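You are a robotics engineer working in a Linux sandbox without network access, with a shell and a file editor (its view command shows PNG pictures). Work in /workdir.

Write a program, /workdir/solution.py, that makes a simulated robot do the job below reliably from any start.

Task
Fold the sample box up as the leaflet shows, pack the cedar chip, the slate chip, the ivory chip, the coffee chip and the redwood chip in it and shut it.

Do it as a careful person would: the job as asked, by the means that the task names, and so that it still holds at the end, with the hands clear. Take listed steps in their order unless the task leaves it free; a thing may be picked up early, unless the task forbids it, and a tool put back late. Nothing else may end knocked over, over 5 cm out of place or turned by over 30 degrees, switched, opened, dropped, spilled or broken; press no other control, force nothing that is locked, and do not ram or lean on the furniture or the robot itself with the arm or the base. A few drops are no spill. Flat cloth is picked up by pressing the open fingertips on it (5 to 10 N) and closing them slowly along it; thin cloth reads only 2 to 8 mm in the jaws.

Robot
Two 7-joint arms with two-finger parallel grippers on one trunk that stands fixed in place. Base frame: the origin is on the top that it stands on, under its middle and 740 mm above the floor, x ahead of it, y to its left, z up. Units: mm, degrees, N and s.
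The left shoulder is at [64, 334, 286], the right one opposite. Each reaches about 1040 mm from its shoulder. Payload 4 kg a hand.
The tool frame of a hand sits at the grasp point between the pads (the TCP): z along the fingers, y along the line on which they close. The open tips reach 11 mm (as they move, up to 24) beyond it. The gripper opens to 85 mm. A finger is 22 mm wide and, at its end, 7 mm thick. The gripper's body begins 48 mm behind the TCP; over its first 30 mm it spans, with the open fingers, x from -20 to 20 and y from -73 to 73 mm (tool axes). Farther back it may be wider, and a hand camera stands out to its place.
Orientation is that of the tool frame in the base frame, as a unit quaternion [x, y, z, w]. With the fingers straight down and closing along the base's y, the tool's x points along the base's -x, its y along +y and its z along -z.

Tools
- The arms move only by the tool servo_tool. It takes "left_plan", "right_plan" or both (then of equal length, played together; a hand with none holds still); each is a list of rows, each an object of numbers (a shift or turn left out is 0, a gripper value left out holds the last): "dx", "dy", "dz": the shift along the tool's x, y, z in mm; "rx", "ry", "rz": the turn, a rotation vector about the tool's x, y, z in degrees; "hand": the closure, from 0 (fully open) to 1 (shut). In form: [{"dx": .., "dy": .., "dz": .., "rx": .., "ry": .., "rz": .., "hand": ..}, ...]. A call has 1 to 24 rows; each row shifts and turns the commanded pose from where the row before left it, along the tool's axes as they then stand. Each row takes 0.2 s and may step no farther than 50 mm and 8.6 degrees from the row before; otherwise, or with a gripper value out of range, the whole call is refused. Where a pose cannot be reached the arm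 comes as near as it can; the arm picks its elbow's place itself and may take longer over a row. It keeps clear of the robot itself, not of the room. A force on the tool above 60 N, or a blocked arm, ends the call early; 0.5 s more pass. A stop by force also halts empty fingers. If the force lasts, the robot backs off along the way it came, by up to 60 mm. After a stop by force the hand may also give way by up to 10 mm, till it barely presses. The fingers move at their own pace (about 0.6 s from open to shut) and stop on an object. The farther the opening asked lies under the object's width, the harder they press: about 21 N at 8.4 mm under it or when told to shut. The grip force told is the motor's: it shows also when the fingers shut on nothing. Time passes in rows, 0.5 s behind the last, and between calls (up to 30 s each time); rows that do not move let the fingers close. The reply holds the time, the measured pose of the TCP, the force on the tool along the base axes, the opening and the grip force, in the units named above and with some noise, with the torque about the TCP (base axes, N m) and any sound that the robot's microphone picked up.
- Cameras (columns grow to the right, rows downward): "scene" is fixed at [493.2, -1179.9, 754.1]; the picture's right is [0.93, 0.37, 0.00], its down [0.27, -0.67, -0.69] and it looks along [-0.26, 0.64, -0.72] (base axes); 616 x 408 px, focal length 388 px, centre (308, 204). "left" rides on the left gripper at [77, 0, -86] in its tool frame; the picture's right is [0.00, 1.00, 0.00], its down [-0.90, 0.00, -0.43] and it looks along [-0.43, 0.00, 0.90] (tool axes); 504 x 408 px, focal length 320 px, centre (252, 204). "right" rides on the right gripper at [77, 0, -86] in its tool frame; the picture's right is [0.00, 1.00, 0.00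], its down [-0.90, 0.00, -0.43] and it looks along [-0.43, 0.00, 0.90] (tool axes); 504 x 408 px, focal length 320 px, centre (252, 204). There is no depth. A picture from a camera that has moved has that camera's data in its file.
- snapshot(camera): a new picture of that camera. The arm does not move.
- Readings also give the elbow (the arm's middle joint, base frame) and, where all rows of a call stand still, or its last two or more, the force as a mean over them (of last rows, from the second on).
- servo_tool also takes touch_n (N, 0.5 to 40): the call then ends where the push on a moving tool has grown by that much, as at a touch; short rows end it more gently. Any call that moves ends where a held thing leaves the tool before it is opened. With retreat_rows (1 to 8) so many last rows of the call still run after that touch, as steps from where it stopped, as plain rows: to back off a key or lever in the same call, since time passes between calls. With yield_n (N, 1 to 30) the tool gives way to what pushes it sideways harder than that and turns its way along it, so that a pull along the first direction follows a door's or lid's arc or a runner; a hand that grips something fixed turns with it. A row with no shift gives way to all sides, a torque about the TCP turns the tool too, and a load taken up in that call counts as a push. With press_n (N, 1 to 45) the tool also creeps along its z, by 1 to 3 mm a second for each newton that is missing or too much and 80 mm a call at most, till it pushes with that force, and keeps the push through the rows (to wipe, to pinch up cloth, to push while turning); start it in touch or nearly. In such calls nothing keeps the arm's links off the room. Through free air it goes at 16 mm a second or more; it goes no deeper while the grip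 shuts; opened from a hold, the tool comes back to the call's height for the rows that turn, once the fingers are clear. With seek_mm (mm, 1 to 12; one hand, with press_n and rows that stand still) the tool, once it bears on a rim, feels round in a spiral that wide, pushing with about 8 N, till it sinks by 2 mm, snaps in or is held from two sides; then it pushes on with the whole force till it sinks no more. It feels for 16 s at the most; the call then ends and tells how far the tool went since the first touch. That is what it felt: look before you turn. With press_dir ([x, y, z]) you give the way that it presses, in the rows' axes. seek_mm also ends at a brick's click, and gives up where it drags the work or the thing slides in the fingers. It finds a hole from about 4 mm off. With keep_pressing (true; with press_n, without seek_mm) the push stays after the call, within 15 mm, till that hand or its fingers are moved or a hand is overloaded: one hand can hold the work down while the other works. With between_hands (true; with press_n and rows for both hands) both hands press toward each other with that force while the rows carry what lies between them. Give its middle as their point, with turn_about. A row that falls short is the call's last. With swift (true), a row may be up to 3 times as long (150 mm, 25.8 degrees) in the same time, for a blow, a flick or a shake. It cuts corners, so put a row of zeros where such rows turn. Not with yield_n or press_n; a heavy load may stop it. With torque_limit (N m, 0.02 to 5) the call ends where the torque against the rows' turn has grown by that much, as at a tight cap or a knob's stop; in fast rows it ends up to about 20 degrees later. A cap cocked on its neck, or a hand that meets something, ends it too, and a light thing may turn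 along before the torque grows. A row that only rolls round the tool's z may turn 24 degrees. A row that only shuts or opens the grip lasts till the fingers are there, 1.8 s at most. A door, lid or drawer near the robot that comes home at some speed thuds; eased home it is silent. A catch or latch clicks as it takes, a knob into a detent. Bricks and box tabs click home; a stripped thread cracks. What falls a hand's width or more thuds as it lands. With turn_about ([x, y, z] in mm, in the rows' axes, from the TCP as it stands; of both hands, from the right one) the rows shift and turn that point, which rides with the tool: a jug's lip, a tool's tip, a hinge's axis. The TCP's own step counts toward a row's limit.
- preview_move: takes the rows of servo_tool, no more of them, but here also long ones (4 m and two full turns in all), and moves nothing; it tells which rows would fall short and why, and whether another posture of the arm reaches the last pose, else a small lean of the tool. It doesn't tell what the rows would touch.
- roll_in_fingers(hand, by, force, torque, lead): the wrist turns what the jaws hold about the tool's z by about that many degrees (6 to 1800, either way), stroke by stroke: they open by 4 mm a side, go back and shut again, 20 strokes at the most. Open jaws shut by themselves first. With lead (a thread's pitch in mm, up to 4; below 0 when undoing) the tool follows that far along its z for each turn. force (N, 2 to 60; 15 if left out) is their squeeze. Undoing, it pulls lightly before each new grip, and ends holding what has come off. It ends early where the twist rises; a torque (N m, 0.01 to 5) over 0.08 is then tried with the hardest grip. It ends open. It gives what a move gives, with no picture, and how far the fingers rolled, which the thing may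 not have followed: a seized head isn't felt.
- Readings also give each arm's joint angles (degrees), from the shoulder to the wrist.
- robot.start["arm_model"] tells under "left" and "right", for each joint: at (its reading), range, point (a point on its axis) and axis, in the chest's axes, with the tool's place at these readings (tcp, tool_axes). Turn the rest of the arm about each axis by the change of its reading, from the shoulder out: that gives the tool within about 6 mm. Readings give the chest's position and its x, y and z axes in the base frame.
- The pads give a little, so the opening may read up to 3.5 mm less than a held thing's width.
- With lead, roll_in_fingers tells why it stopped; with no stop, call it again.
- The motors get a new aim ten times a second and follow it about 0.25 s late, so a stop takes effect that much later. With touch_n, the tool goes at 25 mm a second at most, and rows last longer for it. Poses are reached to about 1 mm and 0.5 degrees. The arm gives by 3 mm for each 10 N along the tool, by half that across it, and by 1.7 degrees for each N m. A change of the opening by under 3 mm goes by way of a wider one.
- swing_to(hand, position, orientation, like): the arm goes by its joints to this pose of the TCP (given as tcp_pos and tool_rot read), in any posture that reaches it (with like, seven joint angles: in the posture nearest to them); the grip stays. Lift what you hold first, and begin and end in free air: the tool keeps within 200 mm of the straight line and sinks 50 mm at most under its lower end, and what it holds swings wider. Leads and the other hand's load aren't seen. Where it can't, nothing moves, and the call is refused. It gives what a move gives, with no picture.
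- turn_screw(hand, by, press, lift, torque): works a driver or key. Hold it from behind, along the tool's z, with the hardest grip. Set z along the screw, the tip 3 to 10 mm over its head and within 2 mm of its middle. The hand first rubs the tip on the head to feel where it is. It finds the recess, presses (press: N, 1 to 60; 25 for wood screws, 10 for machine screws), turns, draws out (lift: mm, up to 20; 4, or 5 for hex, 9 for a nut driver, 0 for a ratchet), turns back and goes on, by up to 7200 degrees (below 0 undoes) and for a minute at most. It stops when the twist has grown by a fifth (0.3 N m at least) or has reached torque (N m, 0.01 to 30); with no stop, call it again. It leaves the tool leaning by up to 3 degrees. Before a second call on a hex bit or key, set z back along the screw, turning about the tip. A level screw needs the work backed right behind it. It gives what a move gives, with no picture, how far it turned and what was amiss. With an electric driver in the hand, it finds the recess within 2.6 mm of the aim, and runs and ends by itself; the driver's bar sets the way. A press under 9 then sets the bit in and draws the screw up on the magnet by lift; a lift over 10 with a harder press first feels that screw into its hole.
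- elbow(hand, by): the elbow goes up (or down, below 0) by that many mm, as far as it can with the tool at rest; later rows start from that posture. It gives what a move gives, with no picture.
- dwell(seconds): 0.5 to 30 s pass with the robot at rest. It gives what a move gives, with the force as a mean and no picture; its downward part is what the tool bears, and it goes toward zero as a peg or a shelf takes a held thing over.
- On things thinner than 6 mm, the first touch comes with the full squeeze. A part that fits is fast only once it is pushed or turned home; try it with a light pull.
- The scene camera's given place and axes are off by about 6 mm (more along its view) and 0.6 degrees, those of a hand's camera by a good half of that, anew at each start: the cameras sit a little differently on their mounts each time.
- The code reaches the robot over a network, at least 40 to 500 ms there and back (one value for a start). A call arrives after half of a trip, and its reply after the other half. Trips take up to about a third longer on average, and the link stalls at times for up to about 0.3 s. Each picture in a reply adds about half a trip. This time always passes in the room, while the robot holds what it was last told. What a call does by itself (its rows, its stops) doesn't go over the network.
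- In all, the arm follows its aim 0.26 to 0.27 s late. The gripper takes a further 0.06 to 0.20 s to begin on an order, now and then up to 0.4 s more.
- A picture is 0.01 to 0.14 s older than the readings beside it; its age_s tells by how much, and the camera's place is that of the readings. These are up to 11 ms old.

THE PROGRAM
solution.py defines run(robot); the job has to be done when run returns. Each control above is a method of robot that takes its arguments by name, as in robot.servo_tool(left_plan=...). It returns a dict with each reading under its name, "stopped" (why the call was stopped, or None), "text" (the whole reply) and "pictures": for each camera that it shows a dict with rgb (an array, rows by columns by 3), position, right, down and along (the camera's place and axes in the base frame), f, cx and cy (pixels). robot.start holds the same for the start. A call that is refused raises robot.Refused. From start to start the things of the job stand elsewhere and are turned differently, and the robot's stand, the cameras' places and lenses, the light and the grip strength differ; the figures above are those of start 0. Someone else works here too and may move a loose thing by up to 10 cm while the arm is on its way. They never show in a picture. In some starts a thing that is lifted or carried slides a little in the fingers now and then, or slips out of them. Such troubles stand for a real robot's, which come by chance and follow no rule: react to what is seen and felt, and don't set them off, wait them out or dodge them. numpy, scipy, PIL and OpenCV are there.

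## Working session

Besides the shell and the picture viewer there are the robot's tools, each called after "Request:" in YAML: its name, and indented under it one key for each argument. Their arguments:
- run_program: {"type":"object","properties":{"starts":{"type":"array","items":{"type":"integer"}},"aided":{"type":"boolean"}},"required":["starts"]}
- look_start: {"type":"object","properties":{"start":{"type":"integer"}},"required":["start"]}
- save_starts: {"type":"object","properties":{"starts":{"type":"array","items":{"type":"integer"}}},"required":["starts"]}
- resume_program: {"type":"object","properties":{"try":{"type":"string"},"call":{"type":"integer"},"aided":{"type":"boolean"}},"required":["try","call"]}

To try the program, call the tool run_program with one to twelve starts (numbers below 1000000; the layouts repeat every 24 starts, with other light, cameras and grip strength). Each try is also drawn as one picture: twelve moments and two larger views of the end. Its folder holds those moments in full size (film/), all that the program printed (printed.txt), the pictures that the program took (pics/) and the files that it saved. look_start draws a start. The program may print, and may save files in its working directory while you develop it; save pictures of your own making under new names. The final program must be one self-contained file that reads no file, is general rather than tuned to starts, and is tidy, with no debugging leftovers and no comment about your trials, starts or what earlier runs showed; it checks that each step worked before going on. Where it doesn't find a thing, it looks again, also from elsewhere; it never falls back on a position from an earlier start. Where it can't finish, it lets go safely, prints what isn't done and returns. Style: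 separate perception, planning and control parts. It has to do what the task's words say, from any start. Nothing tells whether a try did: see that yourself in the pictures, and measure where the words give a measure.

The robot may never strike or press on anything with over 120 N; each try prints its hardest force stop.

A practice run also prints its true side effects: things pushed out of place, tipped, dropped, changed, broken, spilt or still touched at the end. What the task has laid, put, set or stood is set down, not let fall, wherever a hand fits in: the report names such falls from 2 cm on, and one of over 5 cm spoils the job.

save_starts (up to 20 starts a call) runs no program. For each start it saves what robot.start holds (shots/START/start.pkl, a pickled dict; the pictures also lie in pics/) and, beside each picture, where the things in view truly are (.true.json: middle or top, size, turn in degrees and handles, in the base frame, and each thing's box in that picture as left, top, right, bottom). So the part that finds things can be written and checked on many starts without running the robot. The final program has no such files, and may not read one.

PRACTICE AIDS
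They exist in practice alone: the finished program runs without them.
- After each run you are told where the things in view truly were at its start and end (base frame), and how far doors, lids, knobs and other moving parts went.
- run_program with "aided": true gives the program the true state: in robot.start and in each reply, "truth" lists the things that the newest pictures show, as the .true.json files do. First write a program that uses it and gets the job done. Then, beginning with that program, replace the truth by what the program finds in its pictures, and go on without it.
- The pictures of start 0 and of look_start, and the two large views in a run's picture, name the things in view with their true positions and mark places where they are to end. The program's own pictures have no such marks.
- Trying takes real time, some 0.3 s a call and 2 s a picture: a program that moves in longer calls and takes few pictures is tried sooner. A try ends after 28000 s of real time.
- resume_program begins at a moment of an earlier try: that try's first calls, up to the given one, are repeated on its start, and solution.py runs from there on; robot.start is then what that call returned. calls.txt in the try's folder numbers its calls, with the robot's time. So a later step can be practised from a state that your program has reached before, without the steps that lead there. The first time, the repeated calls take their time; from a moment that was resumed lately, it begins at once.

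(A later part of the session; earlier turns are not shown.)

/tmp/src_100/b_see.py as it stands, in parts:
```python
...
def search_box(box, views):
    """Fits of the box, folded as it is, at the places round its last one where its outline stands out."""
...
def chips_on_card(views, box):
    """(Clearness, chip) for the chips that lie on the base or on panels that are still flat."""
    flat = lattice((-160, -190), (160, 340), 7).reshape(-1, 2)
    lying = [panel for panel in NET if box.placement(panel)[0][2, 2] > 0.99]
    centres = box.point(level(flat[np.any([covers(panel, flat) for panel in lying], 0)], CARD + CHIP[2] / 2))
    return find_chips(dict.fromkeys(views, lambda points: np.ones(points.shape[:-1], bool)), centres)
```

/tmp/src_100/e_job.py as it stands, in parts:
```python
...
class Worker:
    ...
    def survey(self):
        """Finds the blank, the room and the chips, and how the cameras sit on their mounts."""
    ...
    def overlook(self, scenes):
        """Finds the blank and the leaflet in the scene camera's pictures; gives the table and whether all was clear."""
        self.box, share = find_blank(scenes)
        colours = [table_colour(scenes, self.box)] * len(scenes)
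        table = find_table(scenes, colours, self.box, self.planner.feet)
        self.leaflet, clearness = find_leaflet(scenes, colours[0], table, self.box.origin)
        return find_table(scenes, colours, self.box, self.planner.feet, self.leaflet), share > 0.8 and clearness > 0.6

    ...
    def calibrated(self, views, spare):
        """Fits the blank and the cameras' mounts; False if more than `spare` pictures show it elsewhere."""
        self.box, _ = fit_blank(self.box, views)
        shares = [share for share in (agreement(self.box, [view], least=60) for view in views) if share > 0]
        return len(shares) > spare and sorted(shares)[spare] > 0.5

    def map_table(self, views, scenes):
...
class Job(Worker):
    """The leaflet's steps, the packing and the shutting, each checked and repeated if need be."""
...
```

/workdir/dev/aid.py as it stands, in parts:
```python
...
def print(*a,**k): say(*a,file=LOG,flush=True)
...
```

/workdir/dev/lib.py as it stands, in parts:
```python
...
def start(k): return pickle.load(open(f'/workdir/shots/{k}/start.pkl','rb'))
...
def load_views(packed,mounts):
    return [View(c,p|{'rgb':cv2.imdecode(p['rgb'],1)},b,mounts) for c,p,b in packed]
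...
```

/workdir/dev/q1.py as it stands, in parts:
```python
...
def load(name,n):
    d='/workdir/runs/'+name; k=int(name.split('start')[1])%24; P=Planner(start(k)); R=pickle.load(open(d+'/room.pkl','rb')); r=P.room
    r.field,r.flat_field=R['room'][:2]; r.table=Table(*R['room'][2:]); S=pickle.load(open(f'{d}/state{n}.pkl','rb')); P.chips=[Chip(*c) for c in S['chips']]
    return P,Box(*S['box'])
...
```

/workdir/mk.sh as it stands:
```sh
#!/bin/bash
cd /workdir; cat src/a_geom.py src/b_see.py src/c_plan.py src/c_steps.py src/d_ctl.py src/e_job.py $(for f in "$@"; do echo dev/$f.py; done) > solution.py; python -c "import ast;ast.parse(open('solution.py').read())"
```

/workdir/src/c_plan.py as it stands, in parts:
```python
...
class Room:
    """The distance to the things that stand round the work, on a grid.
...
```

View /workdir/pics/a.png

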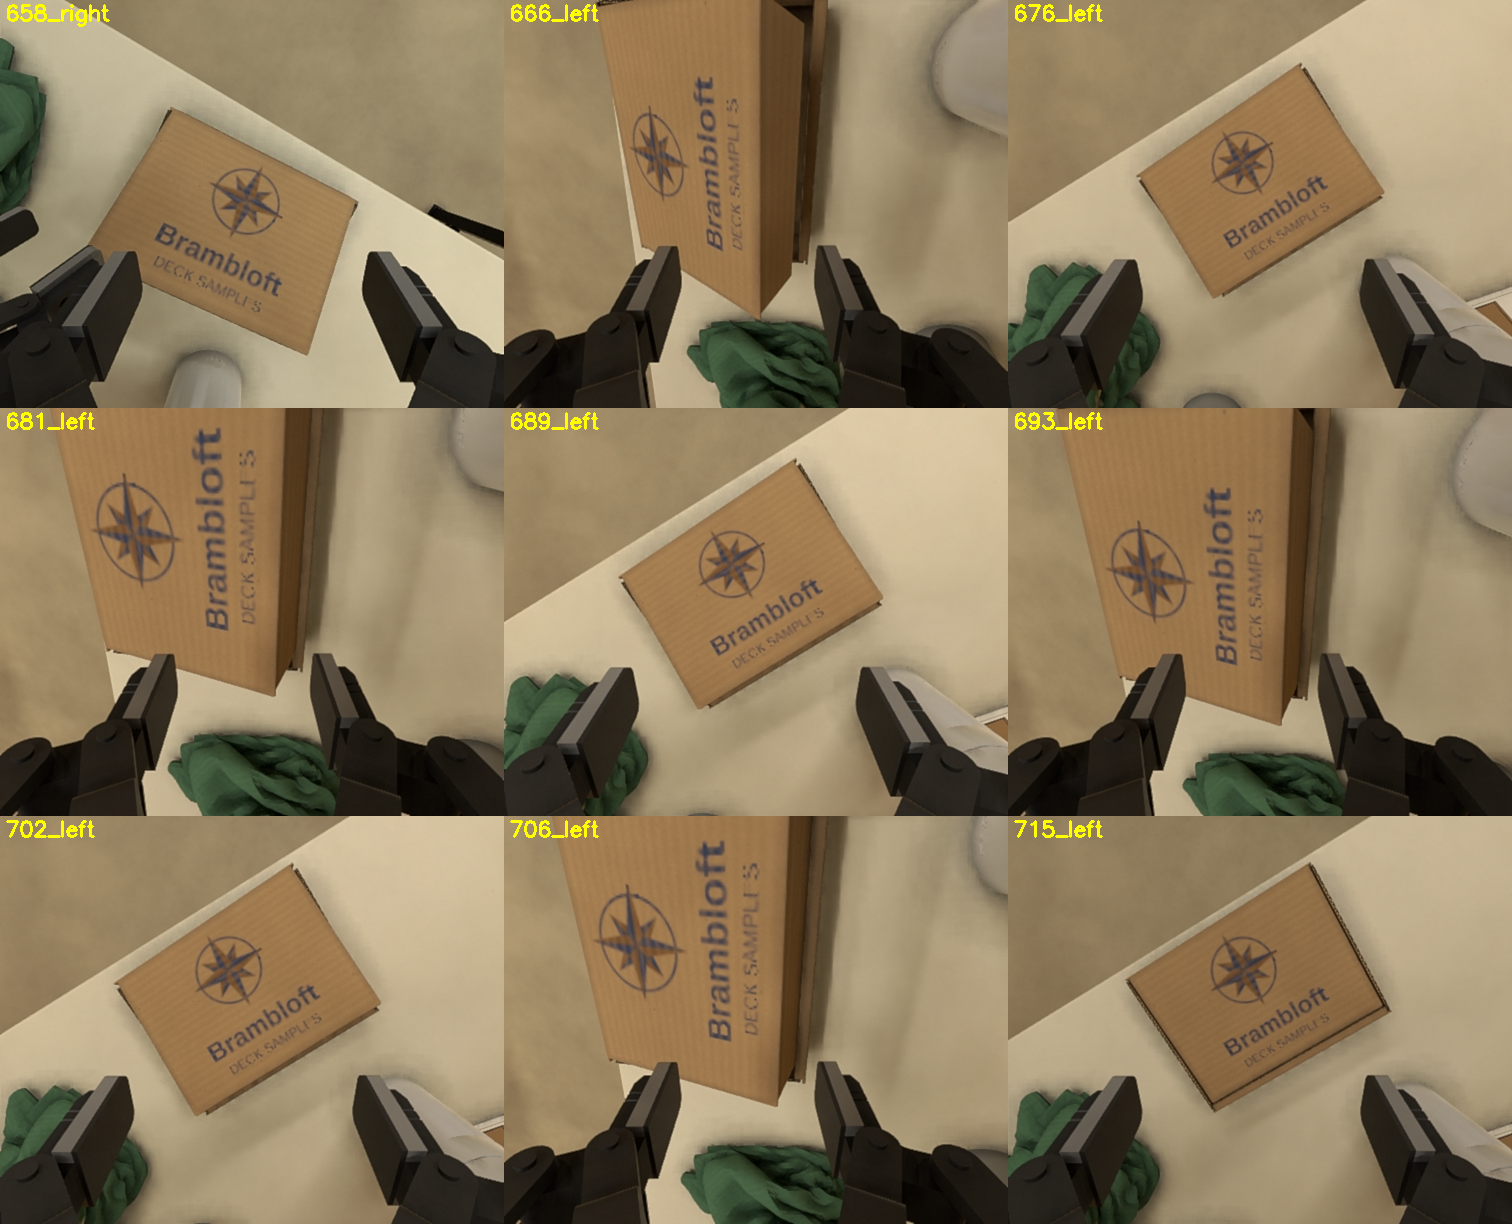

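```bash
cd /workdir; ./mk.sh; python - <<'E'
import ast,re,collections
s=open('solution.py').read(); t=ast.parse(s)
names=collections.Counter(re.findall(r'[A-Za-z_]\w*',s))
defs=set()
for n in ast.walk(t):
    if isinstance(n,(ast.FunctionDef,ast.ClassDef)): defs.add(n.name)
    if isinstance(n,ast.Name) and isinstance(n.ctx,ast.Store): defs.add(n.id)
    if isinstance(n,ast.Attribute) and isinstance(n.ctx,ast.Store): defs.add(n.attr)
    if isinstance(n,ast.alias): defs.add(n.asname or n.name)
print('once:',[d for d in defs if names[d]<2])
for f in ast.walk(t):
    if isinstance(f,ast.FunctionDef):
        loads={n.id for n in ast.walk(f) if isinstance(n,ast.Name) and isinstance(n.ctx,ast.Load)}
        st={n.id for n in ast.walk(f) if isinstance(n,ast.Name) and isinstance(n.ctx,ast.Store)}|{a.arg for a in f.args.args}
        u=st-loads-{'_','self'}
        if u: print(f.name,u)
L=s.splitlines(); print(len(L),collections.Counter(min(len(l)//10*10,140) for l in L if len(l)>=110))
E
cat src/a_geom.py; grep -n "print(" solution.py
```

```text
once: ['CHANNEL_GAIN']
2592 Counter({110: 114, 120: 64, 130: 8})
"""Folds the sample box, packs the five chips and shuts the lid.

Parts: geometry (the blank's net), perception, planning, control, and the job itself.
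Lengths are in mm, angles in degrees, forces in N.
"""
import contextlib
import itertools
import re

import cv2
import numpy as np
from scipy import ndimage, sparse
from scipy.sparse.csgraph import dijkstra
from scipy.spatial import ConvexHull, KDTree
from scipy.spatial.distance import cdist
from scipy.spatial.transform import Rotation

# ======================================================================================
# Geometry
# ======================================================================================

UP = np.array([0.0, 0.0, 1.0])
FLIPS = (1, -1)


class Trouble(Exception):
    """A step could not be planned or did not work."""


def unit(v):
    v = np.asarray(v, float)
    return v / np.maximum(np.linalg.norm(v, axis=-1, keepdims=True), 1e-9)


def dot(a, b):
    return np.sum(a * b, axis=-1)


def turn(axis, degrees):
    x, y, z = unit(axis)
    cross = np.array([[0, -z, y], [z, 0, -x], [-y, x, 0]])
    return np.eye(3) + sind(degrees) * cross + (1 - cosd(degrees)) * cross @ cross


def cosd(degrees):
    return np.cos(np.radians(degrees))


def sind(degrees):
    return np.sin(np.radians(degrees))


def wrap(degrees, period=360.0):
    return (degrees + period / 2) % period - period / 2


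def heading(degrees):
    return np.array([cosd(degrees), sind(degrees), 0.0])


def bearing(v):
    return np.degrees(np.arctan2(v[..., 1], v[..., 0]))


def tool_frame(along, closing):
    """Orientation of a hand whose fingers point `along` and close along `closing`."""
    z = unit(along)
    y = unit(closing - z * (closing @ z))
    return np.column_stack([np.cross(y, z), y, z])


def tip_reach(width):
    """How far the fingertips stand out beyond the TCP at this opening."""
    return np.sqrt(57.5 ** 2 - (width / 2 - 5.7) ** 2) - 33.0


def level(points, height=0.0):
    return np.concatenate([points, np.full((*points.shape[:-1], 1), height)], -1)


def lattice(low, high, step):
    return np.stack(np.meshgrid(*[np.arange(a, b + step / 2, step) for a, b in zip(low, high)], indexing="ij"), -1)


def disc(middle, radius, step):
    """The points (x, y) of a lattice that lie within a circle."""
    points = lattice((-radius, -radius), (radius, radius), step).reshape(-1, 2)
    return points[np.linalg.norm(points, axis=1) <= radius] + np.asarray(middle)[:2]


def rim(outline, step, margin=3.0):
    """Points along a polygon's sides, with their outward normals."""
    outline = np.asarray(outline, float)
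    ahead = np.roll(outline, -1, 0)
    winding = np.sign(np.sum(outline[:, 0] * ahead[:, 1] - outline[:, 1] * ahead[:, 0]))
    points, normals = [], []
    for a, b in zip(outline, ahead):
        length = np.linalg.norm(b - a) - 2 * margin
        count = int(round(length / step))
        along = unit(b - a)
        points += [a + along * (margin + length * (k + 0.5) / count) for k in range(count)]
        normals += [winding * np.array([along[1], -along[0]])] * max(count, 0)
    return np.array(points).reshape(-1, 2), np.array(normals).reshape(-1, 2)


CARD = 3.0
WALL = 48.0
CHIP = np.array([45.0, 70.0, 19.0])
CHIP_OUTLINE = CHIP[:2] / 2 * [(-1, -1), (1, -1), (1, 1), (-1, 1)]
SIDE_X, EAR_Y, END_Y, LID_Y, FLAP_Y, WING_X = 111.5, 83.3, 86.5, 134.4, 297.7, 107.0


def _net():
    """The flat blank: panel -> (parent, point on its crease, direction away from it, outline).

    The origin is the middle of the base, X runs to the right side and Y towards the lid.
    """
    def strip(half, y0, y1):
        return [(-half, y0), (half, y0), (half, y1), (-half, y1)]

    inner = [(109.5, -141.5), (106.5, -186.5), (80, -186.5), (78, -189.3), (48.5, -189.3), (46.5, -186.5)]
    net = {
        "base": (None, (0, 0), (0, 1), strip(SIDE_X, -END_Y, END_Y)),
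        "front wall": ("base", (0, -END_Y), (0, -1), strip(SIDE_X, -END_Y, -134.6)),
        "wall top": ("front wall", (0, -134.6), (0, -1), strip(110.0, -134.6, -141.5)),
        "inner wall": ("wall top", (0, -141.5), (0, -1), inner + [(-x, y) for x, y in inner[::-1]]),
        "back wall": ("base", (0, END_Y), (0, 1), strip(SIDE_X, END_Y, LID_Y)),
        "lid": ("back wall", (0, LID_Y), (0, 1), strip(WING_X, LID_Y, FLAP_Y)),
        "lid flap": ("lid", (0, FLAP_Y), (0, 1), [(-102, FLAP_Y), (102, FLAP_Y), (90, 336), (-90, 336)]),
    }
    for word, s in (("right", 1), ("left", -1)):
        def mirrored(points):
            return [(s * x, y) for x, y in points]

        side = word + " side"
        net[side] = ("base", (s * SIDE_X, 0), (s, 0),
                     mirrored([(SIDE_X, -EAR_Y), (159.5, -EAR_Y), (159.5, EAR_Y), (SIDE_X, EAR_Y)]))
        net[word + " front ear"] = (side, (s * 136, -EAR_Y), (0, -1), mirrored(
            [(114.5, -EAR_Y), (114.5, -142), (147.5, -142), (157.5, -123.5), (157.5, -EAR_Y)]))
        net[word + " back ear"] = (side, (s * 136, EAR_Y), (0, 1), mirrored(
            [(114.5, EAR_Y), (114.5, 137.5), (147.5, 137.5), (157.5, 118.5), (157.5, EAR_Y)]))
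        net[word + " lid wing"] = ("lid", (s * WING_X, 225), (s, 0), mirrored(
            [(WING_X, 140), (117, 146), (126, 152), (137, 167), (146.8, 185), (146.5, 275), (WING_X, 290)]))
    return {name: (parent, np.array([*at, CARD / 2]), np.array([*out, 0.0]), np.array(outline, float))
            for name, (parent, at, out, outline) in net.items()}


NET = _net()
HULLS = {panel: ConvexHull(NET[panel][3]).equations for panel in NET}
SIDES, WINGS = ("left side", "right side"), ("left lid wing", "right lid wing")


def covers(panel, flat, margin=0.0):
    return (flat @ HULLS[panel][:, :2].T + HULLS[panel][:, 2] < margin).all(-1)


def on_blank(flat, margin=0.0):
    return np.any([covers(panel, flat, margin) for panel in NET], 0)


def family(panel):
    """The panel and all that hang on it."""
    return [panel] + [member for child in NET if NET[child][0] == panel for member in family(child)]


def limb(panel):
    """All the panels of the chain on the base that this one belongs to."""
    return family(panel) if NET[panel][0] == "base" else limb(NET[panel][0])


def side_sign(panel):
    return np.sign(NET[panel][1][0])


def _spots(panel):
    outline = NET[panel][3]
    face = lattice(outline.min(0) + 40, outline.max(0), 42).reshape(-1, 2)
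    return np.concatenate([outline, rim(outline, 35.0)[0], face[covers(panel, face, -20)]])


PANEL_SPOTS = {panel: _spots(panel) for panel in NET}


class Box:
    """Where the blank lies, how far each crease is folded, and whether it is tipped onto an end wall."""

    def __init__(self, origin, yaw, angles=None, rests_on="base"):
        self.origin = np.array([origin[0], origin[1], 0.0])
        self.yaw, self.rests_on = float(yaw), rests_on
        self.angles = dict.fromkeys(NET, 0.0) | (angles or {})
        self.axes = turn(UP, self.yaw)
        self._placed = {None: self._hinged(self.axes, self.origin, rests_on, -self.angles[rests_on])}

    @staticmethod
    def _hinged(rot, shift, panel, angle):
        _, at, (x, y, _), _ = NET[panel]
        own = turn((y, -x, 0), angle)
        return rot @ own, shift + rot @ (at - own @ at)

    def folded(self, angles, rests_on=None):
        return Box(self.origin, self.yaw, self.angles | angles, rests_on or self.rests_on)

    def moved(self, x, y, yaw):
        return Box((x, y), yaw, self.angles, self.rests_on)

    def placement(self, panel=None):
        """Rotation and shift that take the panel from the flat net to the base frame."""
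        if panel not in self._placed:
            self._placed[panel] = self._hinged(*self.placement(NET[panel][0]), panel, self.angles[panel])
        return self._placed[panel]

    def point(self, p, panel=None):
        rot, shift = self.placement(panel)
        return np.asarray(p, float) @ rot.T + shift

    def local(self, p):
        return (np.asarray(p, float) - self.origin) @ self.axes

    def crease(self, panel):
        """A point on the panel's crease, its unfolded direction and the side it folds to."""
        parent, at, out, _ = NET[panel]
        rot = self.placement(parent)[0]
        return self.point(at, parent), rot @ out, rot @ UP

    def plates(self, panels=NET):
        """The panels as blocks (middle, axes, half sizes)."""
        spans = {panel: (NET[panel][3].min(0), NET[panel][3].max(0)) for panel in panels}
        return [(self.point([*(low + high) / 2, CARD / 2], panel), self.placement(panel)[0],
                 np.array([*(high - low) / 2, CARD / 2])) for panel, (low, high) in spans.items()]

    def card_points(self):
        """Points along all the panels' edges and over their faces."""
        return np.concatenate([self.point(level(spots, CARD / 2), panel) for panel, spots in PANEL_SPOTS.items()])

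    def balance_point(self):
        middles, _, halves = (np.array(part) for part in zip(*self.plates()))
        return np.average(middles, 0, halves.prod(1))


class Chip:
    """A chip lying flat: its middle and the direction of its short side."""

    def __init__(self, centre, yaw):
        self.centre, self.yaw = np.asarray(centre, float), float(yaw)
        self.axes = turn(UP, self.yaw)
        self.block = self.centre, self.axes, CHIP / 2
1982:                print("Looking from elsewhere:", trouble)
2173:                print("Planning anew:", moved)
2234:                print("While backing off:", trouble)
2246:            print("A chip fell into the box.")
2252:                print("A chip stays where it fell:", trouble)
2374:                print(f"Trying the {panel} again:", trouble)
2526:                print("Trying a chip again:", trouble)
2591:        print(f"Not done: {', '.join(stages)} ({trouble!r}).")
```

```bash
cd /workdir; sed -i '/^CHANNEL_GAIN/d' src/b_see.py; ./mk.sh; python - <<'E'
import json,glob,collections
c=collections.Counter()
for d in glob.glob('shots/*'):
    names=set()
    for f in glob.glob(d+'/pics/*.true.json'):
        j=json.load(open(f)); j=j if isinstance(j,list) else j.get('things',j)
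        names|={t['name'] for t in j}
    c.update(n for n in names if not n.startswith('sample box '))
print(len(glob.glob('shots/*')),c)
E
cat dev/q1.py; cat dev/lib.py | head -40; ls runs/099_start38 | grep -v "^loc\|^state"
```

```text
84 Counter({'sample box': 84, 'slate chip': 84, 'cedar chip': 83, 'ivory chip': 83, 'coffee chip': 79, 'redwood chip': 79, 'green t-shirt': 49, 'leaflet': 29})
exec(open('/workdir/dev/lib.py').read())
def load(name,n):
    d='/workdir/runs/'+name; k=int(name.split('start')[1])%24; P=Planner(start(k)); R=pickle.load(open(d+'/room.pkl','rb')); r=P.room
    r.field,r.flat_field=R['room'][:2]; r.table=Table(*R['room'][2:]); S=pickle.load(open(f'{d}/state{n}.pkl','rb')); P.chips=[Chip(*c) for c in S['chips']]
    return P,Box(*S['box'])
if __name__=='__main__':
  for s,n in ((0,677),(8,772),(13,648),(21,659),(23,695),(1,756),(3,686),(18,725)):
    P,b=load(f'094_start{s}',n); st=closing_lid(b.moved(0,0,0)); c,sh=P.assign(st,b)
    print(s,b.origin,round(b.yaw),round(c,1),sh and (sh[0].hand,sh[0].variant),len(st.parts[0].costs))
    part=st.parts[0]
    for h in HANDS:
        arm=P.arms[h]; p,rot=b.origin+part.poses[0]@b.axes.T,b.axes@part.poses[1]; sl=arm.slack(p,rot).min(1); ce,ra=arm.spheres(p,rot,part.poses[2]); g=(P.room.gap(ce)-ra).min((1,2))-10
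        k=np.argmax(np.minimum(sl,g)); _,w,a=arm.posture(p[k],rot[k])
        print('   ',h,part.variants[k],'slack %.0f gap %.0f'%(sl[k],g[k]),'span',np.linalg.norm(w-arm.shoulder,axis=-1).round()[[0,-2]],'bend',a[1].max().round(),'roll',a[2][0].round())
import pickle,json,sys,time,os,glob
for _f in ('a_geom','b_see','c_plan','c_steps'): exec(compile(open(f'/workdir/src/{_f}.py').read(),_f,'exec'))
np.set_printoptions(precision=1,suppress=True,linewidth=200)
def start(k): return pickle.load(open(f'/workdir/shots/{k}/start.pkl','rb'))
def truth(k):
    T={}
    for c in ('scene','left','right'):
        t=json.load(open(f'/workdir/shots/{k}/pics/000_{c}.true.json')); t=t if isinstance(t,list) else t['things']
        T|={o['name']:o for o in t}
    return T
def draw(view,box=None,scale=2,rgb=None):
    im=np.exp(np.dstack([view.colours[...,0]-view.colours[...,2]/2-view.colours[...,1]/2,view.colours[...,0],view.colours[...,0]-view.colours[...,2]/2+view.colours[...,1]/2]))-6
    im=cv2.resize(np.clip(im,0,255).astype(np.uint8),None,fx=scale,fy=scale,interpolation=cv2.INTER_CUBIC)
    if box is not None:
        e=Edges(box,view)
        for uv,o,ev in zip(e.uv,e.outer,e.evidence()): cv2.circle(im,tuple(((uv*scale-.5)*8).astype(int)),9,((0,255,0) if o else (255,255,0)) if ev>0 else (0,0,255) if o else (255,0,255),-1,cv2.LINE_AA,3)
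    return im
def load_views(packed,mounts):
    return [View(c,p|{'rgb':cv2.imdecode(p['rgb'],1)},b,mounts) for c,p,b in packed]
def sheet(ims,cols,path='pics/a.png',w=None):
    h=max(i.shape[0] for i in ims); W=max(i.shape[1] for i in ims)
    ims=[np.pad(i,((0,h-i.shape[0]),(0,W-i.shape[1]),(0,0))) for i in ims]; ims+=[ims[0]*0]*(-len(ims)%cols)
    im=np.vstack([np.hstack(ims[i:i+cols]) for i in range(0,len(ims),cols)])
    if w: im=cv2.resize(im,None,fx=w/im.shape[1],fy=w/im.shape[1],interpolation=cv2.INTER_AREA)
    cv2.imwrite(path,im)
def plan_map(P,box,title='',boxes=(),sc=3.):
    flip=box.origin[1]>0; im=np.zeros((int(1500/sc),int(1100/sc),3),np.uint8); x0=-150 if flip else -350; y0=1150 if flip else 420
    px=lambda p:(int((p[0]-x0)/sc),int((y0-p[1])/sc))
    g=lattice((x0,y0-1500,10),(x0+1100,y0,10),sc)[:,::-1,0]; d=P.room.gap(g).T[:im.shape[0],:im.shape[1]]; im[d<0]=(0,90,0)
    tb=P.room.table; cv2.polylines(im,[np.array([px(np.linalg.solve(tb.normals[[i,(i+1)%4]],tb.reaches[[i,(i+1)%4]])) for i in range(4)])],True,(0,0,255),1)
    for b,c in [(x,(120,70,40)) for x in boxes]+[(box,(60,150,230))]:
        for n in NET: cv2.polylines(im,[np.array([px(p) for p in b.point(level(NET[n][3]),n)])],True,c,1)
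    for c in P.chips: cv2.polylines(im,[np.array([px(c.centre+c.axes@(CHIP/2*[a,b,0])) for a,b in ((1,1),(1,-1),(-1,-1),(-1,1))])],True,(255,255,255),1)
    cv2.putText(im,str(title),(5,20),0,.6,(0,255,255),2); return im
calls.txt
film
film.png
log.txt
pics
printed.txt
room.pkl
seek597.pkl
seek613.pkl
seek630.pkl
solution.py
survey.pkl
```

```bash
cd /workdir; cat > /tmp/mem2.py <<'E'
import resource,os; os.environ['OPENBLAS_NUM_THREADS']='1'
exec(open('/workdir/dev/lib.py').read())
for _f in ('d_ctl','e_job'): exec(compile(open(f'/workdir/src/{_f}.py').read(),_f,'exec'))
def rss(t): print(t,resource.getrusage(0).ru_maxrss//1024,'%.0f'%time.process_time(),flush=True)
class R: start=start(38%24)
rss('import'); J=Job(R); rss('init')
S=pickle.load(open('runs/099_start38/survey.pkl','rb')); views=load_views(S['views'],J.mounts); rss('views %d'%len(views))
J.view_of=lambda *a:None
tb,_=J.overlook(views[-1:]); rss('overlook'); J.planner.room=Room(J.planner.feet,J.leaflet,tb); rss('room')
print(J.calibrated(views,0)); rss('calib'); J.map_table(views,views[-1:]); rss('map'); print(len(J.planner.chips))
search_box(J.box,views[-2:]); rss('search'); chips_on_card(views[:4],J.box); rss('card')
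E
python /tmp/mem2.py
```

```text
import 90 0
init 176 0
views 13 176 1
overlook 176 5
room 269 5
True
calib 269 6
map 269 17
5
search 269 18
card 269 19
```

Request:
run_program:
  starts: [1036,1020,1021,1022,1023,1024,1025,1026,1027,1028,1029,1030]

```text
start 1036: the program ran to its end; ended at 1952 s after 817 calls; force stops 0; side effects: none; picture: runs/101_start1036/film.png
truly, at the start (base frame, mm): sample box middle [141.0, 637.0, 2.0], turned 155.0 degrees; cedar chip middle [166.0, 257.0, 10.0], turned -173.0 degrees; sample box inside top [140.0, 636.0, 3.0], turned 155.0 degrees; slate chip middle [284.0, 256.0, 10.0], turned -13.0 degrees; ivory chip middle [44.0, 221.0, 10.0], turned -70.0 degrees; coffee chip middle [376.0, 313.0, 10.0], turned -179.0 degrees; redwood chip middle [287.0, 351.0, 10.0], turned -73.0 degrees; leaflet middle [480.0, 654.0, 133.0], turned -81.0 degrees; green t-shirt middle [158.0, 46.0, 41.0], its own corners (two of the hem, then the upper outer ends) [[22.0, 90.0, 2.0], [158.0, 64.0, 1.0], [72.0, -31.0, 3.0], [88.0, 125.0, 1.0]], the middle of its top edge [298.0, 37.0, 9.0], 13% lying open; sample box left front ear middle [311.0, 682.0, 2.0], turned to -0.0 degrees (shut 90.0, open 0.0); sample box left side middle [264.0, 580.0, 2.0], turned to 0.0 degrees (shut 90.0, open 0.0); sample box left back ear middle [217.0, 480.0, 2.0], turned to 0.0 degrees (shut 90.0, open 0.0); sample box front wall middle [188.0, 738.0, 2.0], turned to -0.0 degrees (shut 90.0, open 0.0); sample box wall top middle [199.0, 762.0, 2.0], turned to -0.0 degrees (shut 90.0, open 0.0); sample box inner wall middle [211.0, 787.0, 2.0], turned to -0.0 degrees (shut 90.0, open 0.0)
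truly, at the end (base frame, mm): sample box middle [429.0, 207.0, 2.0], turned 58.0 degrees; sample box inside top [428.0, 208.0, 3.0], turned 58.0 degrees; sample box lid middle [426.0, 210.0, 48.0], turned to 90.6 degrees (shut 90.0, open 0.0); sample box wall top middle [500.0, 163.0, 50.0], turned to 80.4 degrees (shut 90.0, open 0.0); sample box lid flap middle [493.0, 168.0, 27.0], turned to 95.9 degrees (shut 90.0, open 0.0); sample box inner wall middle [497.0, 165.0, 27.0], turned to 98.6 degrees (shut 90.0, open 0.0); sample box front wall middle [503.0, 161.0, 26.0], turned to 89.5 degrees (shut 90.0, open 0.0); sample box left lid wing middle [371.0, 117.0, 29.0], turned to 87.7 degrees (shut 90.0, open 0.0); sample box back wall middle [356.0, 253.0, 26.0], turned to 90.5 degrees (shut 90.0, open 0.0); sample box left side middle [370.0, 112.0, 26.0], turned to 89.3 degrees (shut 90.0, open 0.0); sample box right lid wing middle [485.0, 299.0, 29.0], turned to 87.7 degrees (shut 90.0, open 0.0); sample box right side middle [489.0, 302.0, 26.0], turned to 89.5 degrees (shut 90.0, open 0.0); green t-shirt middle [158.0, 46.0, 41.0], its own corners (two of the hem, then the upper outer ends) [[22.0, 90.0, 2.0], [158.0, 64.0, 1.0], [72.0, -31.0, 3.0], [88.0, 125.0, 1.0]], the middle of its top edge [298.0, 37.0, 9.0], 13% lying open
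truly, parts that move: sample box left front ear turns from 90 (shut) to 0 (open) degrees: -0 at the start, -51.5 to 139.9 on the way, 89.6 at the end; sample box left side turns from 90 (shut) to 0 (open) degrees: 0 at the start, 0 to 152.5 on the way, 89.3 at the end; sample box left back ear turns from 90 (shut) to 0 (open) degrees: 0 at the start, -51.4 to 141.5 on the way, 90 at the end; sample box front wall turns from 90 (shut) to 0 (open) degrees: -0 at the start, -0 to 90.7 on the way, 89.5 at the end; sample box wall top turns from 90 (shut) to 0 (open) degrees: -0 at the start, -0 to 98.1 on the way, 80.4 at the end; sample box inner wall turns from 90 (shut) to 0 (open) degrees: -0 at the start, -0 to 106.8 on the way, 98.6 at the end; sample box right side turns from 90 (shut) to 0 (open) degrees: 0 at the start, 0 to 152.7 on the way, 89.5 at the end; sample box back wall turns from 90 (shut) to 0 (open) degrees: -0 at the start, -2.4 to 90.5 on the way, 90.5 at the end
Looking from elsewhere: the left hand cannot get out of the way
Trying a chip again: the chip is not to be seen where it was
Trying a chip again: the chip is not to be seen where it was

start 1020: the program ran to its end; ended at 1467 s after 663 calls; force stops 0; side effects: none; picture: runs/101_start1020/film.png
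truly, at the start (base frame, mm): sample box middle [233.0, -523.0, 2.0], turned 157.0 degrees; cedar chip middle [290.0, -267.0, 10.0], turned -171.0 degrees; sample box inside top [232.0, -524.0, 3.0], turned 157.0 degrees; slate chip middle [340.0, -144.0, 10.0], turned 18.0 degrees; ivory chip middle [48.0, -206.0, 10.0], turned -40.0 degrees; coffee chip middle [133.0, -61.0, 10.0], turned 140.0 degrees; redwood chip middle [203.0, -183.0, 10.0], turned 118.0 degrees; sample box left front ear middle [402.0, -473.0, 2.0], turned to -0.0 degrees (shut 90.0, open 0.0); green t-shirt middle [192.0, 104.0, 41.0], its own corners (two of the hem, then the upper outer ends) [[328.0, 60.0, 2.0], [192.0, 86.0, 1.0], [278.0, 181.0, 3.0], [262.0, 25.0, 1.0]], the middle of its top edge [52.0, 113.0, 9.0], 13% lying open; sample box left side middle [357.0, -577.0, 2.0], turned to 0.0 degrees (shut 90.0, open 0.0); sample box front wall middle [277.0, -421.0, 2.0], turned to -0.0 degrees (shut 90.0, open 0.0); sample box wall top middle [288.0, -396.0, 2.0], turned to -0.0 degrees (shut 90.0, open 0.0); sample box inner wall middle [298.0, -371.0, 2.0], turned to -0.0 degrees (shut 90.0, open 0.0); sample box left back ear middle [313.0, -678.0, 2.0], turned to 0.0 degrees (shut 90.0, open 0.0); sample box back wall middle [189.0, -625.0, 2.0], turned to -0.0 degrees (shut 90.0, open 0.0); sample box right front ear middle [153.0, -366.0, 2.0], turned to -0.0 degrees (shut 90.0, open 0.0)
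truly, at the end (base frame, mm): sample box middle [193.0, -485.0, 2.0], turned -26.0 degrees; cedar chip middle [233.0, -523.0, 13.0], turned -25.0 degrees; sample box inside top [194.0, -483.0, 3.0], turned -26.0 degrees; slate chip middle [139.0, -477.0, 13.0], turned 155.0 degrees; ivory chip middle [238.0, -514.0, 32.0], turned 151.0 degrees; coffee chip middle [188.0, -191.0, 10.0], turned -87.0 degrees; redwood chip middle [209.0, -450.0, 13.0], turned -27.0 degrees; sample box wall top middle [157.0, -560.0, 50.0], turned to 81.6 degrees (shut 90.0, open 0.0); sample box inner wall middle [158.0, -557.0, 27.0], turned to 97.4 degrees (shut 90.0, open 0.0); sample box front wall middle [155.0, -563.0, 26.0], turned to 89.5 degrees (shut 90.0, open 0.0); sample box left side middle [93.0, -436.0, 26.0], turned to 90.1 degrees (shut 90.0, open 0.0); sample box right side middle [294.0, -534.0, 26.0], turned to 89.5 degrees (shut 90.0, open 0.0); sample box left back ear middle [154.0, -371.0, 25.0], turned to 85.6 degrees (shut 90.0, open 0.0); sample box right back ear middle [307.0, -445.0, 26.0], turned to 84.0 degrees (shut 90.0, open 0.0); sample box back wall middle [241.0, -387.0, 11.0], turned to 24.2 degrees (shut 90.0, open 0.0); green t-shirt middle [192.0, 104.0, 41.0], its own corners (two of the hem, then the upper outer ends) [[328.0, 60.0, 2.0], [192.0, 86.0, 1.0], [278.0, 181.0, 3.0], [262.0, 25.0, 1.0]], the middle of its top edge [52.0, 113.0, 9.0], 13% lying open
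truly, parts that move: sample box left front ear turns from 90 (shut) to 0 (open) degrees: -0 at the start, -31.2 to 143.6 on the way, 89.6 at the end; sample box left side turns from 90 (shut) to 0 (open) degrees: 0 at the start, 0 to 147.5 on the way, 90.1 at the end; sample box front wall turns from 90 (shut) to 0 (open) degrees: -0 at the start, -0 to 90 on the way, 89.5 at the end; sample box wall top turns from 90 (shut) to 0 (open) degrees: -0 at the start, -0 to 97.8 on the way, 81.6 at the end; sample box inner wall turns from 90 (shut) to 0 (open) degrees: -0 at the start, -0 to 109.3 on the way, 97.4 at the end; sample box left back ear turns from 90 (shut) to 0 (open) degrees: 0 at the start, -31.1 to 146.4 on the way, 85.6 at the end; sample box back wall turns from 90 (shut) to 0 (open) degrees: -0 at the start, -2.4 to 65.6 on the way, 24.2 at the end; sample box right front ear turns from 90 (shut) to 0 (open) degrees: -0 at the start, -36.9 to 144.4 on the way, 89.6 at the end
Trying a chip again: the move of the right hand ended early: stopped in row 3 (right hand): the held thing left the tool; the commanded pose is now the measured one
Trying a chip again: the move of the left hand ended early: stopped in row 24 (left hand): the held thing left the tool; the commanded pose is now the measured one
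A chip stays where it fell: a finger came down on something beside the chip
Not done: packing the chips, shutting the box (Trouble('only 4 chips are in the box')).

start 1021: the program ran to its end; ended at 1443 s after 657 calls; force stops 0; side effects: none; picture: runs/101_start1021/film.png
truly, at the start (base frame, mm): sample box middle [278.0, -432.0, 2.0], turned -169.0 degrees; cedar chip middle [312.0, -31.0, 10.0], turned -117.0 degrees; sample box inside top [279.0, -433.0, 3.0], turned -169.0 degrees; slate chip middle [384.0, -128.0, 10.0], turned 120.0 degrees; ivory chip middle [188.0, -202.0, 10.0], turned 22.0 degrees; coffee chip middle [84.0, -143.0, 10.0], turned 170.0 degrees; redwood chip middle [197.0, -37.0, 10.0], turned -122.0 degrees; sample box left lid wing middle [442.0, -625.0, 2.0], turned to 0.0 degrees (shut 90.0, open 0.0); sample box lid middle [318.0, -644.0, 2.0], turned to 0.0 degrees (shut 90.0, open 0.0); sample box left back ear middle [432.0, -515.0, 2.0], turned to 0.0 degrees (shut 90.0, open 0.0); sample box back wall middle [299.0, -541.0, 2.0], turned to -0.0 degrees (shut 90.0, open 0.0); sample box lid flap middle [336.0, -744.0, 2.0], turned to 0.0 degrees (shut 90.0, open 0.0); sample box left side middle [412.0, -407.0, 2.0], turned to 0.0 degrees (shut 90.0, open 0.0); sample box left front ear middle [391.0, -296.0, 2.0], turned to -0.0 degrees (shut 90.0, open 0.0); sample box right lid wing middle [195.0, -670.0, 2.0], turned to 0.0 degrees (shut 90.0, open 0.0); sample box right back ear middle [165.0, -565.0, 2.0], turned to 0.0 degrees (shut 90.0, open 0.0)
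truly, at the end (base frame, mm): sample box inside top [284.0, -195.0, 3.0], turned -91.0 degrees; sample box lid middle [287.0, -195.0, 49.0], turned to 90.1 degrees (shut 90.0, open 0.0); sample box wall top middle [199.0, -194.0, 50.0], turned to 81.6 degrees (shut 90.0, open 0.0); sample box lid flap middle [207.0, -194.0, 28.0], turned to 95.0 degrees (shut 90.0, open 0.0); sample box inner wall middle [202.0, -194.0, 27.0], turned to 97.4 degrees (shut 90.0, open 0.0); sample box front wall middle [195.0, -194.0, 26.0], turned to 89.5 degrees (shut 90.0, open 0.0); sample box left lid wing middle [286.0, -88.0, 30.0], turned to 87.8 degrees (shut 90.0, open 0.0); sample box back wall middle [369.0, -197.0, 26.0], turned to 90.5 degrees (shut 90.0, open 0.0); sample box left side middle [284.0, -84.0, 26.0], turned to 89.8 degrees (shut 90.0, open 0.0); sample box right lid wing middle [281.0, -303.0, 30.0], turned to 87.8 degrees (shut 90.0, open 0.0); sample box right side middle [280.0, -307.0, 26.0], turned to 89.8 degrees (shut 90.0, open 0.0); green t-shirt middle [242.0, 154.0, 41.0], its own corners (two of the hem, then the upper outer ends) [[378.0, 110.0, 2.0], [242.0, 135.0, 1.0], [328.0, 231.0, 3.0], [312.0, 75.0, 1.0]], the middle of its top edge [102.0, 163.0, 9.0], 13% lying open
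truly, parts that move: sample box left lid wing turns from 90 (shut) to 0 (open) degrees: 0 at the start, 0 to 105 on the way, 87.8 at the end; sample box lid turns from 90 (shut) to 0 (open) degrees: 0 at the start, -1.3 to 90.1 on the way, 90.1 at the end; sample box left back ear turns from 90 (shut) to 0 (open) degrees: 0 at the start, -55.7 to 146 on the way, 86.5 at the end; sample box back wall turns from 90 (shut) to 0 (open) degrees: -0 at the start, -2.4 to 90.5 on the way, 90.5 at the end; sample box lid flap turns from 90 (shut) to 0 (open) degrees: 0 at the start, 0 to 159.2 on the way, 95 at the end; sample box left side turns from 90 (shut) to 0 (open) degrees: 0 at the start, 0 to 153.7 on the way, 89.8 at the end; sample box left front ear turns from 90 (shut) to 0 (open) degrees: -0 at the start, -55.7 to 146.9 on the way, 89.6 at the end; sample box right lid wing turns from 90 (shut) to 0 (open) degrees: 0 at the start, 0 to 104.9 on the way, 87.8 at the end
Trying a chip again: the fingers did not get the chip

start 1022: the program ran to its end; ended at 1281 s after 583 calls; force stops 0; side effects: sample ivory was dropped, not set down; ivory chip was let fall 10 cm into its place; picture: runs/101_start1022/film.png
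truly, at the start (base frame, mm): sample box middle [506.0, -316.0, 2.0], turned -127.0 degrees; cedar chip middle [345.0, -90.0, 10.0], turned -42.0 degrees; sample box inside top [508.0, -317.0, 3.0], turned -127.0 degrees; slate chip middle [135.0, -145.0, 10.0], turned 45.0 degrees; ivory chip middle [385.0, 70.0, 10.0], turned 132.0 degrees; coffee chip middle [491.0, -55.0, 10.0], turned 165.0 degrees; redwood chip middle [259.0, -35.0, 10.0], turned 159.0 degrees; sample box left front ear middle [497.0, -140.0, 2.0], turned to 0.0 degrees (shut 90.0, open 0.0); sample box right side middle [425.0, -425.0, 2.0], turned to -0.0 degrees (shut 90.0, open 0.0); leaflet middle [281.0, -499.0, 133.0], turned 149.0 degrees; sample box right back ear middle [514.0, -491.0, 2.0], turned to 0.0 degrees (shut 90.0, open 0.0); sample box back wall middle [595.0, -382.0, 2.0], turned to -0.0 degrees (shut 90.0, open 0.0); sample box left side middle [587.0, -207.0, 2.0], turned to -0.0 degrees (shut 90.0, open 0.0); sample box right front ear middle [335.0, -358.0, 2.0], turned to 0.0 degrees (shut 90.0, open 0.0); sample box front wall middle [417.0, -250.0, 2.0], turned to 0.0 degrees (shut 90.0, open 0.0); sample box wall top middle [395.0, -234.0, 2.0], turned to 0.0 degrees (shut 90.0, open 0.0)
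truly, at the end (base frame, mm): sample box middle [453.0, -213.0, 2.0], turned -8.0 degrees; cedar chip middle [395.0, -224.0, 13.0], turned -8.0 degrees; sample box inside top [454.0, -212.0, 3.0], turned -8.0 degrees; slate chip middle [500.0, -241.0, 32.0], turned 172.0 degrees; ivory chip middle [437.0, -43.0, 27.0], turned 32.0 degrees; coffee chip middle [503.0, -238.0, 13.0], turned -7.0 degrees; redwood chip middle [456.0, -172.0, 13.0], turned -8.0 degrees; sample box lid flap middle [494.0, 74.0, 55.0], turned to 95.4 degrees (shut 90.0, open 0.0); sample box wall top middle [442.0, -296.0, 50.0], turned to 80.2 degrees (shut 90.0, open 0.0); sample box inner wall middle [442.0, -292.0, 27.0], turned to 98.8 degrees (shut 90.0, open 0.0); sample box front wall middle [441.0, -299.0, 26.0], turned to 89.5 degrees (shut 90.0, open 0.0); sample box lid middle [483.0, -1.0, 23.0], turned to -2.1 degrees (shut 90.0, open 0.0); sample box right front ear middle [523.0, -307.0, 26.0], turned to 89.6 degrees (shut 90.0, open 0.0); sample box right lid wing middle [601.0, -17.0, 38.0], turned to 50.8 degrees (shut 90.0, open 0.0); sample box right side middle [564.0, -229.0, 26.0], turned to 89.9 degrees (shut 90.0, open 0.0); sample box left lid wing middle [368.0, 16.0, 40.0], turned to 59.5 degrees (shut 90.0, open 0.0)
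truly, parts that move: sample box left front ear turns from 90 (shut) to 0 (open) degrees: 0 at the start, -51.7 to 145.6 on the way, 89.6 at the end; sample box right side turns from 90 (shut) to 0 (open) degrees: -0 at the start, -0 to 153.7 on the way, 89.9 at the end; sample box right back ear turns from 90 (shut) to 0 (open) degrees: 0 at the start, -55.7 to 142.9 on the way, 81 at the end; sample box back wall turns from 90 (shut) to 0 (open) degrees: -0 at the start, -2.5 to 44.7 on the way, 11 at the end; sample box left side turns from 90 (shut) to 0 (open) degrees: -0 at the start, -0 to 152.6 on the way, 90.1 at the end; sample box right front ear turns from 90 (shut) to 0 (open) degrees: 0 at the start, -55.7 to 142.5 on the way, 89.6 at the end; sample box front wall turns from 90 (shut) to 0 (open) degrees: 0 at the start, 0 to 89.9 on the way, 89.5 at the end; sample box wall top turns from 90 (shut) to 0 (open) degrees: 0 at the start, 0 to 97.7 on the way, 80.2 at the end
Looking from elsewhere: the right hand cannot get out of the way
Looking from elsewhere: the right hand cannot get out of the way
Looking from elsewhere: the right hand cannot get out of the way
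Trying a chip again: the move of the right hand ended early: stopped in row 5 (right hand): the held thing left the tool; the commanded pose is now the measured one
A chip stays where it fell: the chip is not to be seen where it was
A chip stays where it fell: the chip is not to be seen where it was
A chip stays where it fell: the chip is not to be seen where it was
Not done: packing the chips, shutting the box (Trouble('only 4 chips are in the box')).

start 1023: the program ran to its end; ended at 1774 s after 792 calls; force stops 0; side effects: none; picture: runs/101_start1023/film.png
truly, at the start (base frame, mm): sample box middle [158.0, -625.0, 2.0], turned -172.0 degrees; cedar chip middle [369.0, -511.0, 10.0], turned 74.0 degrees; sample box inside top [158.0, -626.0, 3.0], turned -172.0 degrees; slate chip middle [281.0, -382.0, 10.0], turned 86.0 degrees; ivory chip middle [182.0, -377.0, 10.0], turned 124.0 degrees; coffee chip middle [313.0, -238.0, 10.0], turned 85.0 degrees; redwood chip middle [180.0, -265.0, 10.0], turned 167.0 degrees; sample box left front ear middle [278.0, -496.0, 2.0], turned to -0.0 degrees (shut 90.0, open 0.0); sample box left side middle [293.0, -607.0, 2.0], turned to 0.0 degrees (shut 90.0, open 0.0); green t-shirt middle [242.0, -46.0, 41.0], its own corners (two of the hem, then the upper outer ends) [[378.0, -90.0, 2.0], [242.0, -65.0, 1.0], [328.0, 31.0, 3.0], [312.0, -125.0, 1.0]], the middle of its top edge [102.0, -37.0, 9.0], 13% lying open; sample box left back ear middle [307.0, -716.0, 2.0], turned to 0.0 degrees (shut 90.0, open 0.0); sample box front wall middle [144.0, -515.0, 2.0], turned to -0.0 degrees (shut 90.0, open 0.0); sample box wall top middle [140.0, -488.0, 2.0], turned to -0.0 degrees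 (shut 90.0, open 0.0); sample box inner wall middle [137.0, -461.0, 2.0], turned to -0.0 degrees (shut 90.0, open 0.0)
truly, at the end (base frame, mm): sample box middle [340.0, -483.0, 2.0], turned -53.0 degrees; sample box inside top [341.0, -482.0, 3.0], turned -53.0 degrees; slate chip middle [294.0, -450.0, 13.0], turned 126.0 degrees; ivory chip middle [296.0, -450.0, 32.0], turned 126.0 degrees; coffee chip middle [370.0, -459.0, 13.0], turned 126.0 degrees; sample box lid middle [344.0, -480.0, 47.0], turned to 91.2 degrees (shut 90.0, open 0.0); sample box wall top middle [273.0, -532.0, 50.0], turned to 82.1 degrees (shut 90.0, open 0.0); sample box inner wall middle [276.0, -530.0, 27.0], turned to 97.0 degrees (shut 90.0, open 0.0); sample box lid flap middle [280.0, -527.0, 25.0], turned to 95.0 degrees (shut 90.0, open 0.0); sample box front wall middle [270.0, -534.0, 26.0], turned to 89.5 degrees (shut 90.0, open 0.0); sample box left lid wing middle [277.0, -395.0, 28.0], turned to 87.8 degrees (shut 90.0, open 0.0); sample box back wall middle [409.0, -431.0, 26.0], turned to 90.5 degrees (shut 90.0, open 0.0); sample box left side middle [274.0, -393.0, 26.0], turned to 89.8 degrees (shut 90.0, open 0.0); sample box right lid wing middle [406.0, -568.0, 28.0], turned to 87.8 degrees (shut 90.0, open 0.0); sample box right side middle [407.0, -572.0, 26.0], turned to 89.6 degrees (shut 90.0, open 0.0); green t-shirt middle [242.0, -46.0, 41.0], its own corners (two of the hem, then the upper outer ends) [[378.0, -90.0, 2.0], [242.0, -65.0, 1.0], [328.0, 31.0, 3.0], [312.0, -125.0, 1.0]], the middle of its top edge [102.0, -37.0, 9.0], 13% lying open
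truly, parts that move: sample box left front ear turns from 90 (shut) to 0 (open) degrees: -0 at the start, -47.7 to 144.2 on the way, 89.6 at the end; sample box left side turns from 90 (shut) to 0 (open) degrees: 0 at the start, 0 to 151.5 on the way, 89.8 at the end; sample box left back ear turns from 90 (shut) to 0 (open) degrees: 0 at the start, -47.6 to 151.6 on the way, 90 at the end; sample box front wall turns from 90 (shut) to 0 (open) degrees: -0 at the start, -0 to 90.6 on the way, 89.5 at the end; sample box wall top turns from 90 (shut) to 0 (open) degrees: -0 at the start, -0 to 97.7 on the way, 82.1 at the end; sample box inner wall turns from 90 (shut) to 0 (open) degrees: -0 at the start, -0 to 106.4 on the way, 97 at the end; sample box lid turns from 90 (shut) to 0 (open) degrees: 0 at the start, -3 to 91.2 on the way, 91.2 at the end; sample box back wall turns from 90 (shut) to 0 (open) degrees: -0 at the start, -2.5 to 90.5 on the way, 90.5 at the end
Looking from elsewhere: the right hand cannot get out of the way
Looking from elsewhere: the right hand cannot get out of the way
Looking from elsewhere: the right hand cannot get out of the way
Trying the left side again: the move of the left hand ended early: out of reach

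start 1024: the program ran to its end; ended at 1565 s after 709 calls; force stops 0; side effects: none; picture: runs/101_start1024/film.png
truly, at the start (base frame, mm): sample box middle [304.0, -552.0, 2.0], turned -169.0 degrees; cedar chip middle [177.0, -273.0, 10.0], turned 17.0 degrees; sample box inside top [304.0, -554.0, 3.0], turned -169.0 degrees; slate chip middle [383.0, -248.0, 10.0], turned -65.0 degrees; ivory chip middle [282.0, -222.0, 10.0], turned 82.0 degrees; coffee chip middle [343.0, -133.0, 10.0], turned 54.0 degrees; redwood chip middle [103.0, -166.0, 10.0], turned 104.0 degrees; green t-shirt middle [242.0, 54.0, 41.0], its own corners (two of the hem, then the upper outer ends) [[378.0, 10.0, 2.0], [242.0, 35.0, 1.0], [328.0, 131.0, 3.0], [312.0, -25.0, 1.0]], the middle of its top edge [102.0, 63.0, 9.0], 13% lying open; sample box left front ear middle [416.0, -416.0, 2.0], turned to -0.0 degrees (shut 90.0, open 0.0); sample box left side middle [437.0, -527.0, 2.0], turned to 0.0 degrees (shut 90.0, open 0.0); sample box front wall middle [283.0, -443.0, 2.0], turned to -0.0 degrees (shut 90.0, open 0.0); sample box wall top middle [278.0, -417.0, 2.0], turned to -0.0 degrees (shut 90.0, open 0.0); sample box inner wall middle [273.0, -390.0, 2.0], turned to -0.0 degrees (shut 90.0, open 0.0); sample box left back ear middle [458.0, -635.0, 2.0], turned to 0.0 degrees (shut 90.0, open 0.0); sample box back wall middle [325.0, -661.0, 2.0], turned to -0.0 degrees (shut 90.0, open 0.0); sample box right front ear middle [150.0, -468.0, 2.0], turned to -0.0 degrees (shut 90.0, open 0.0)
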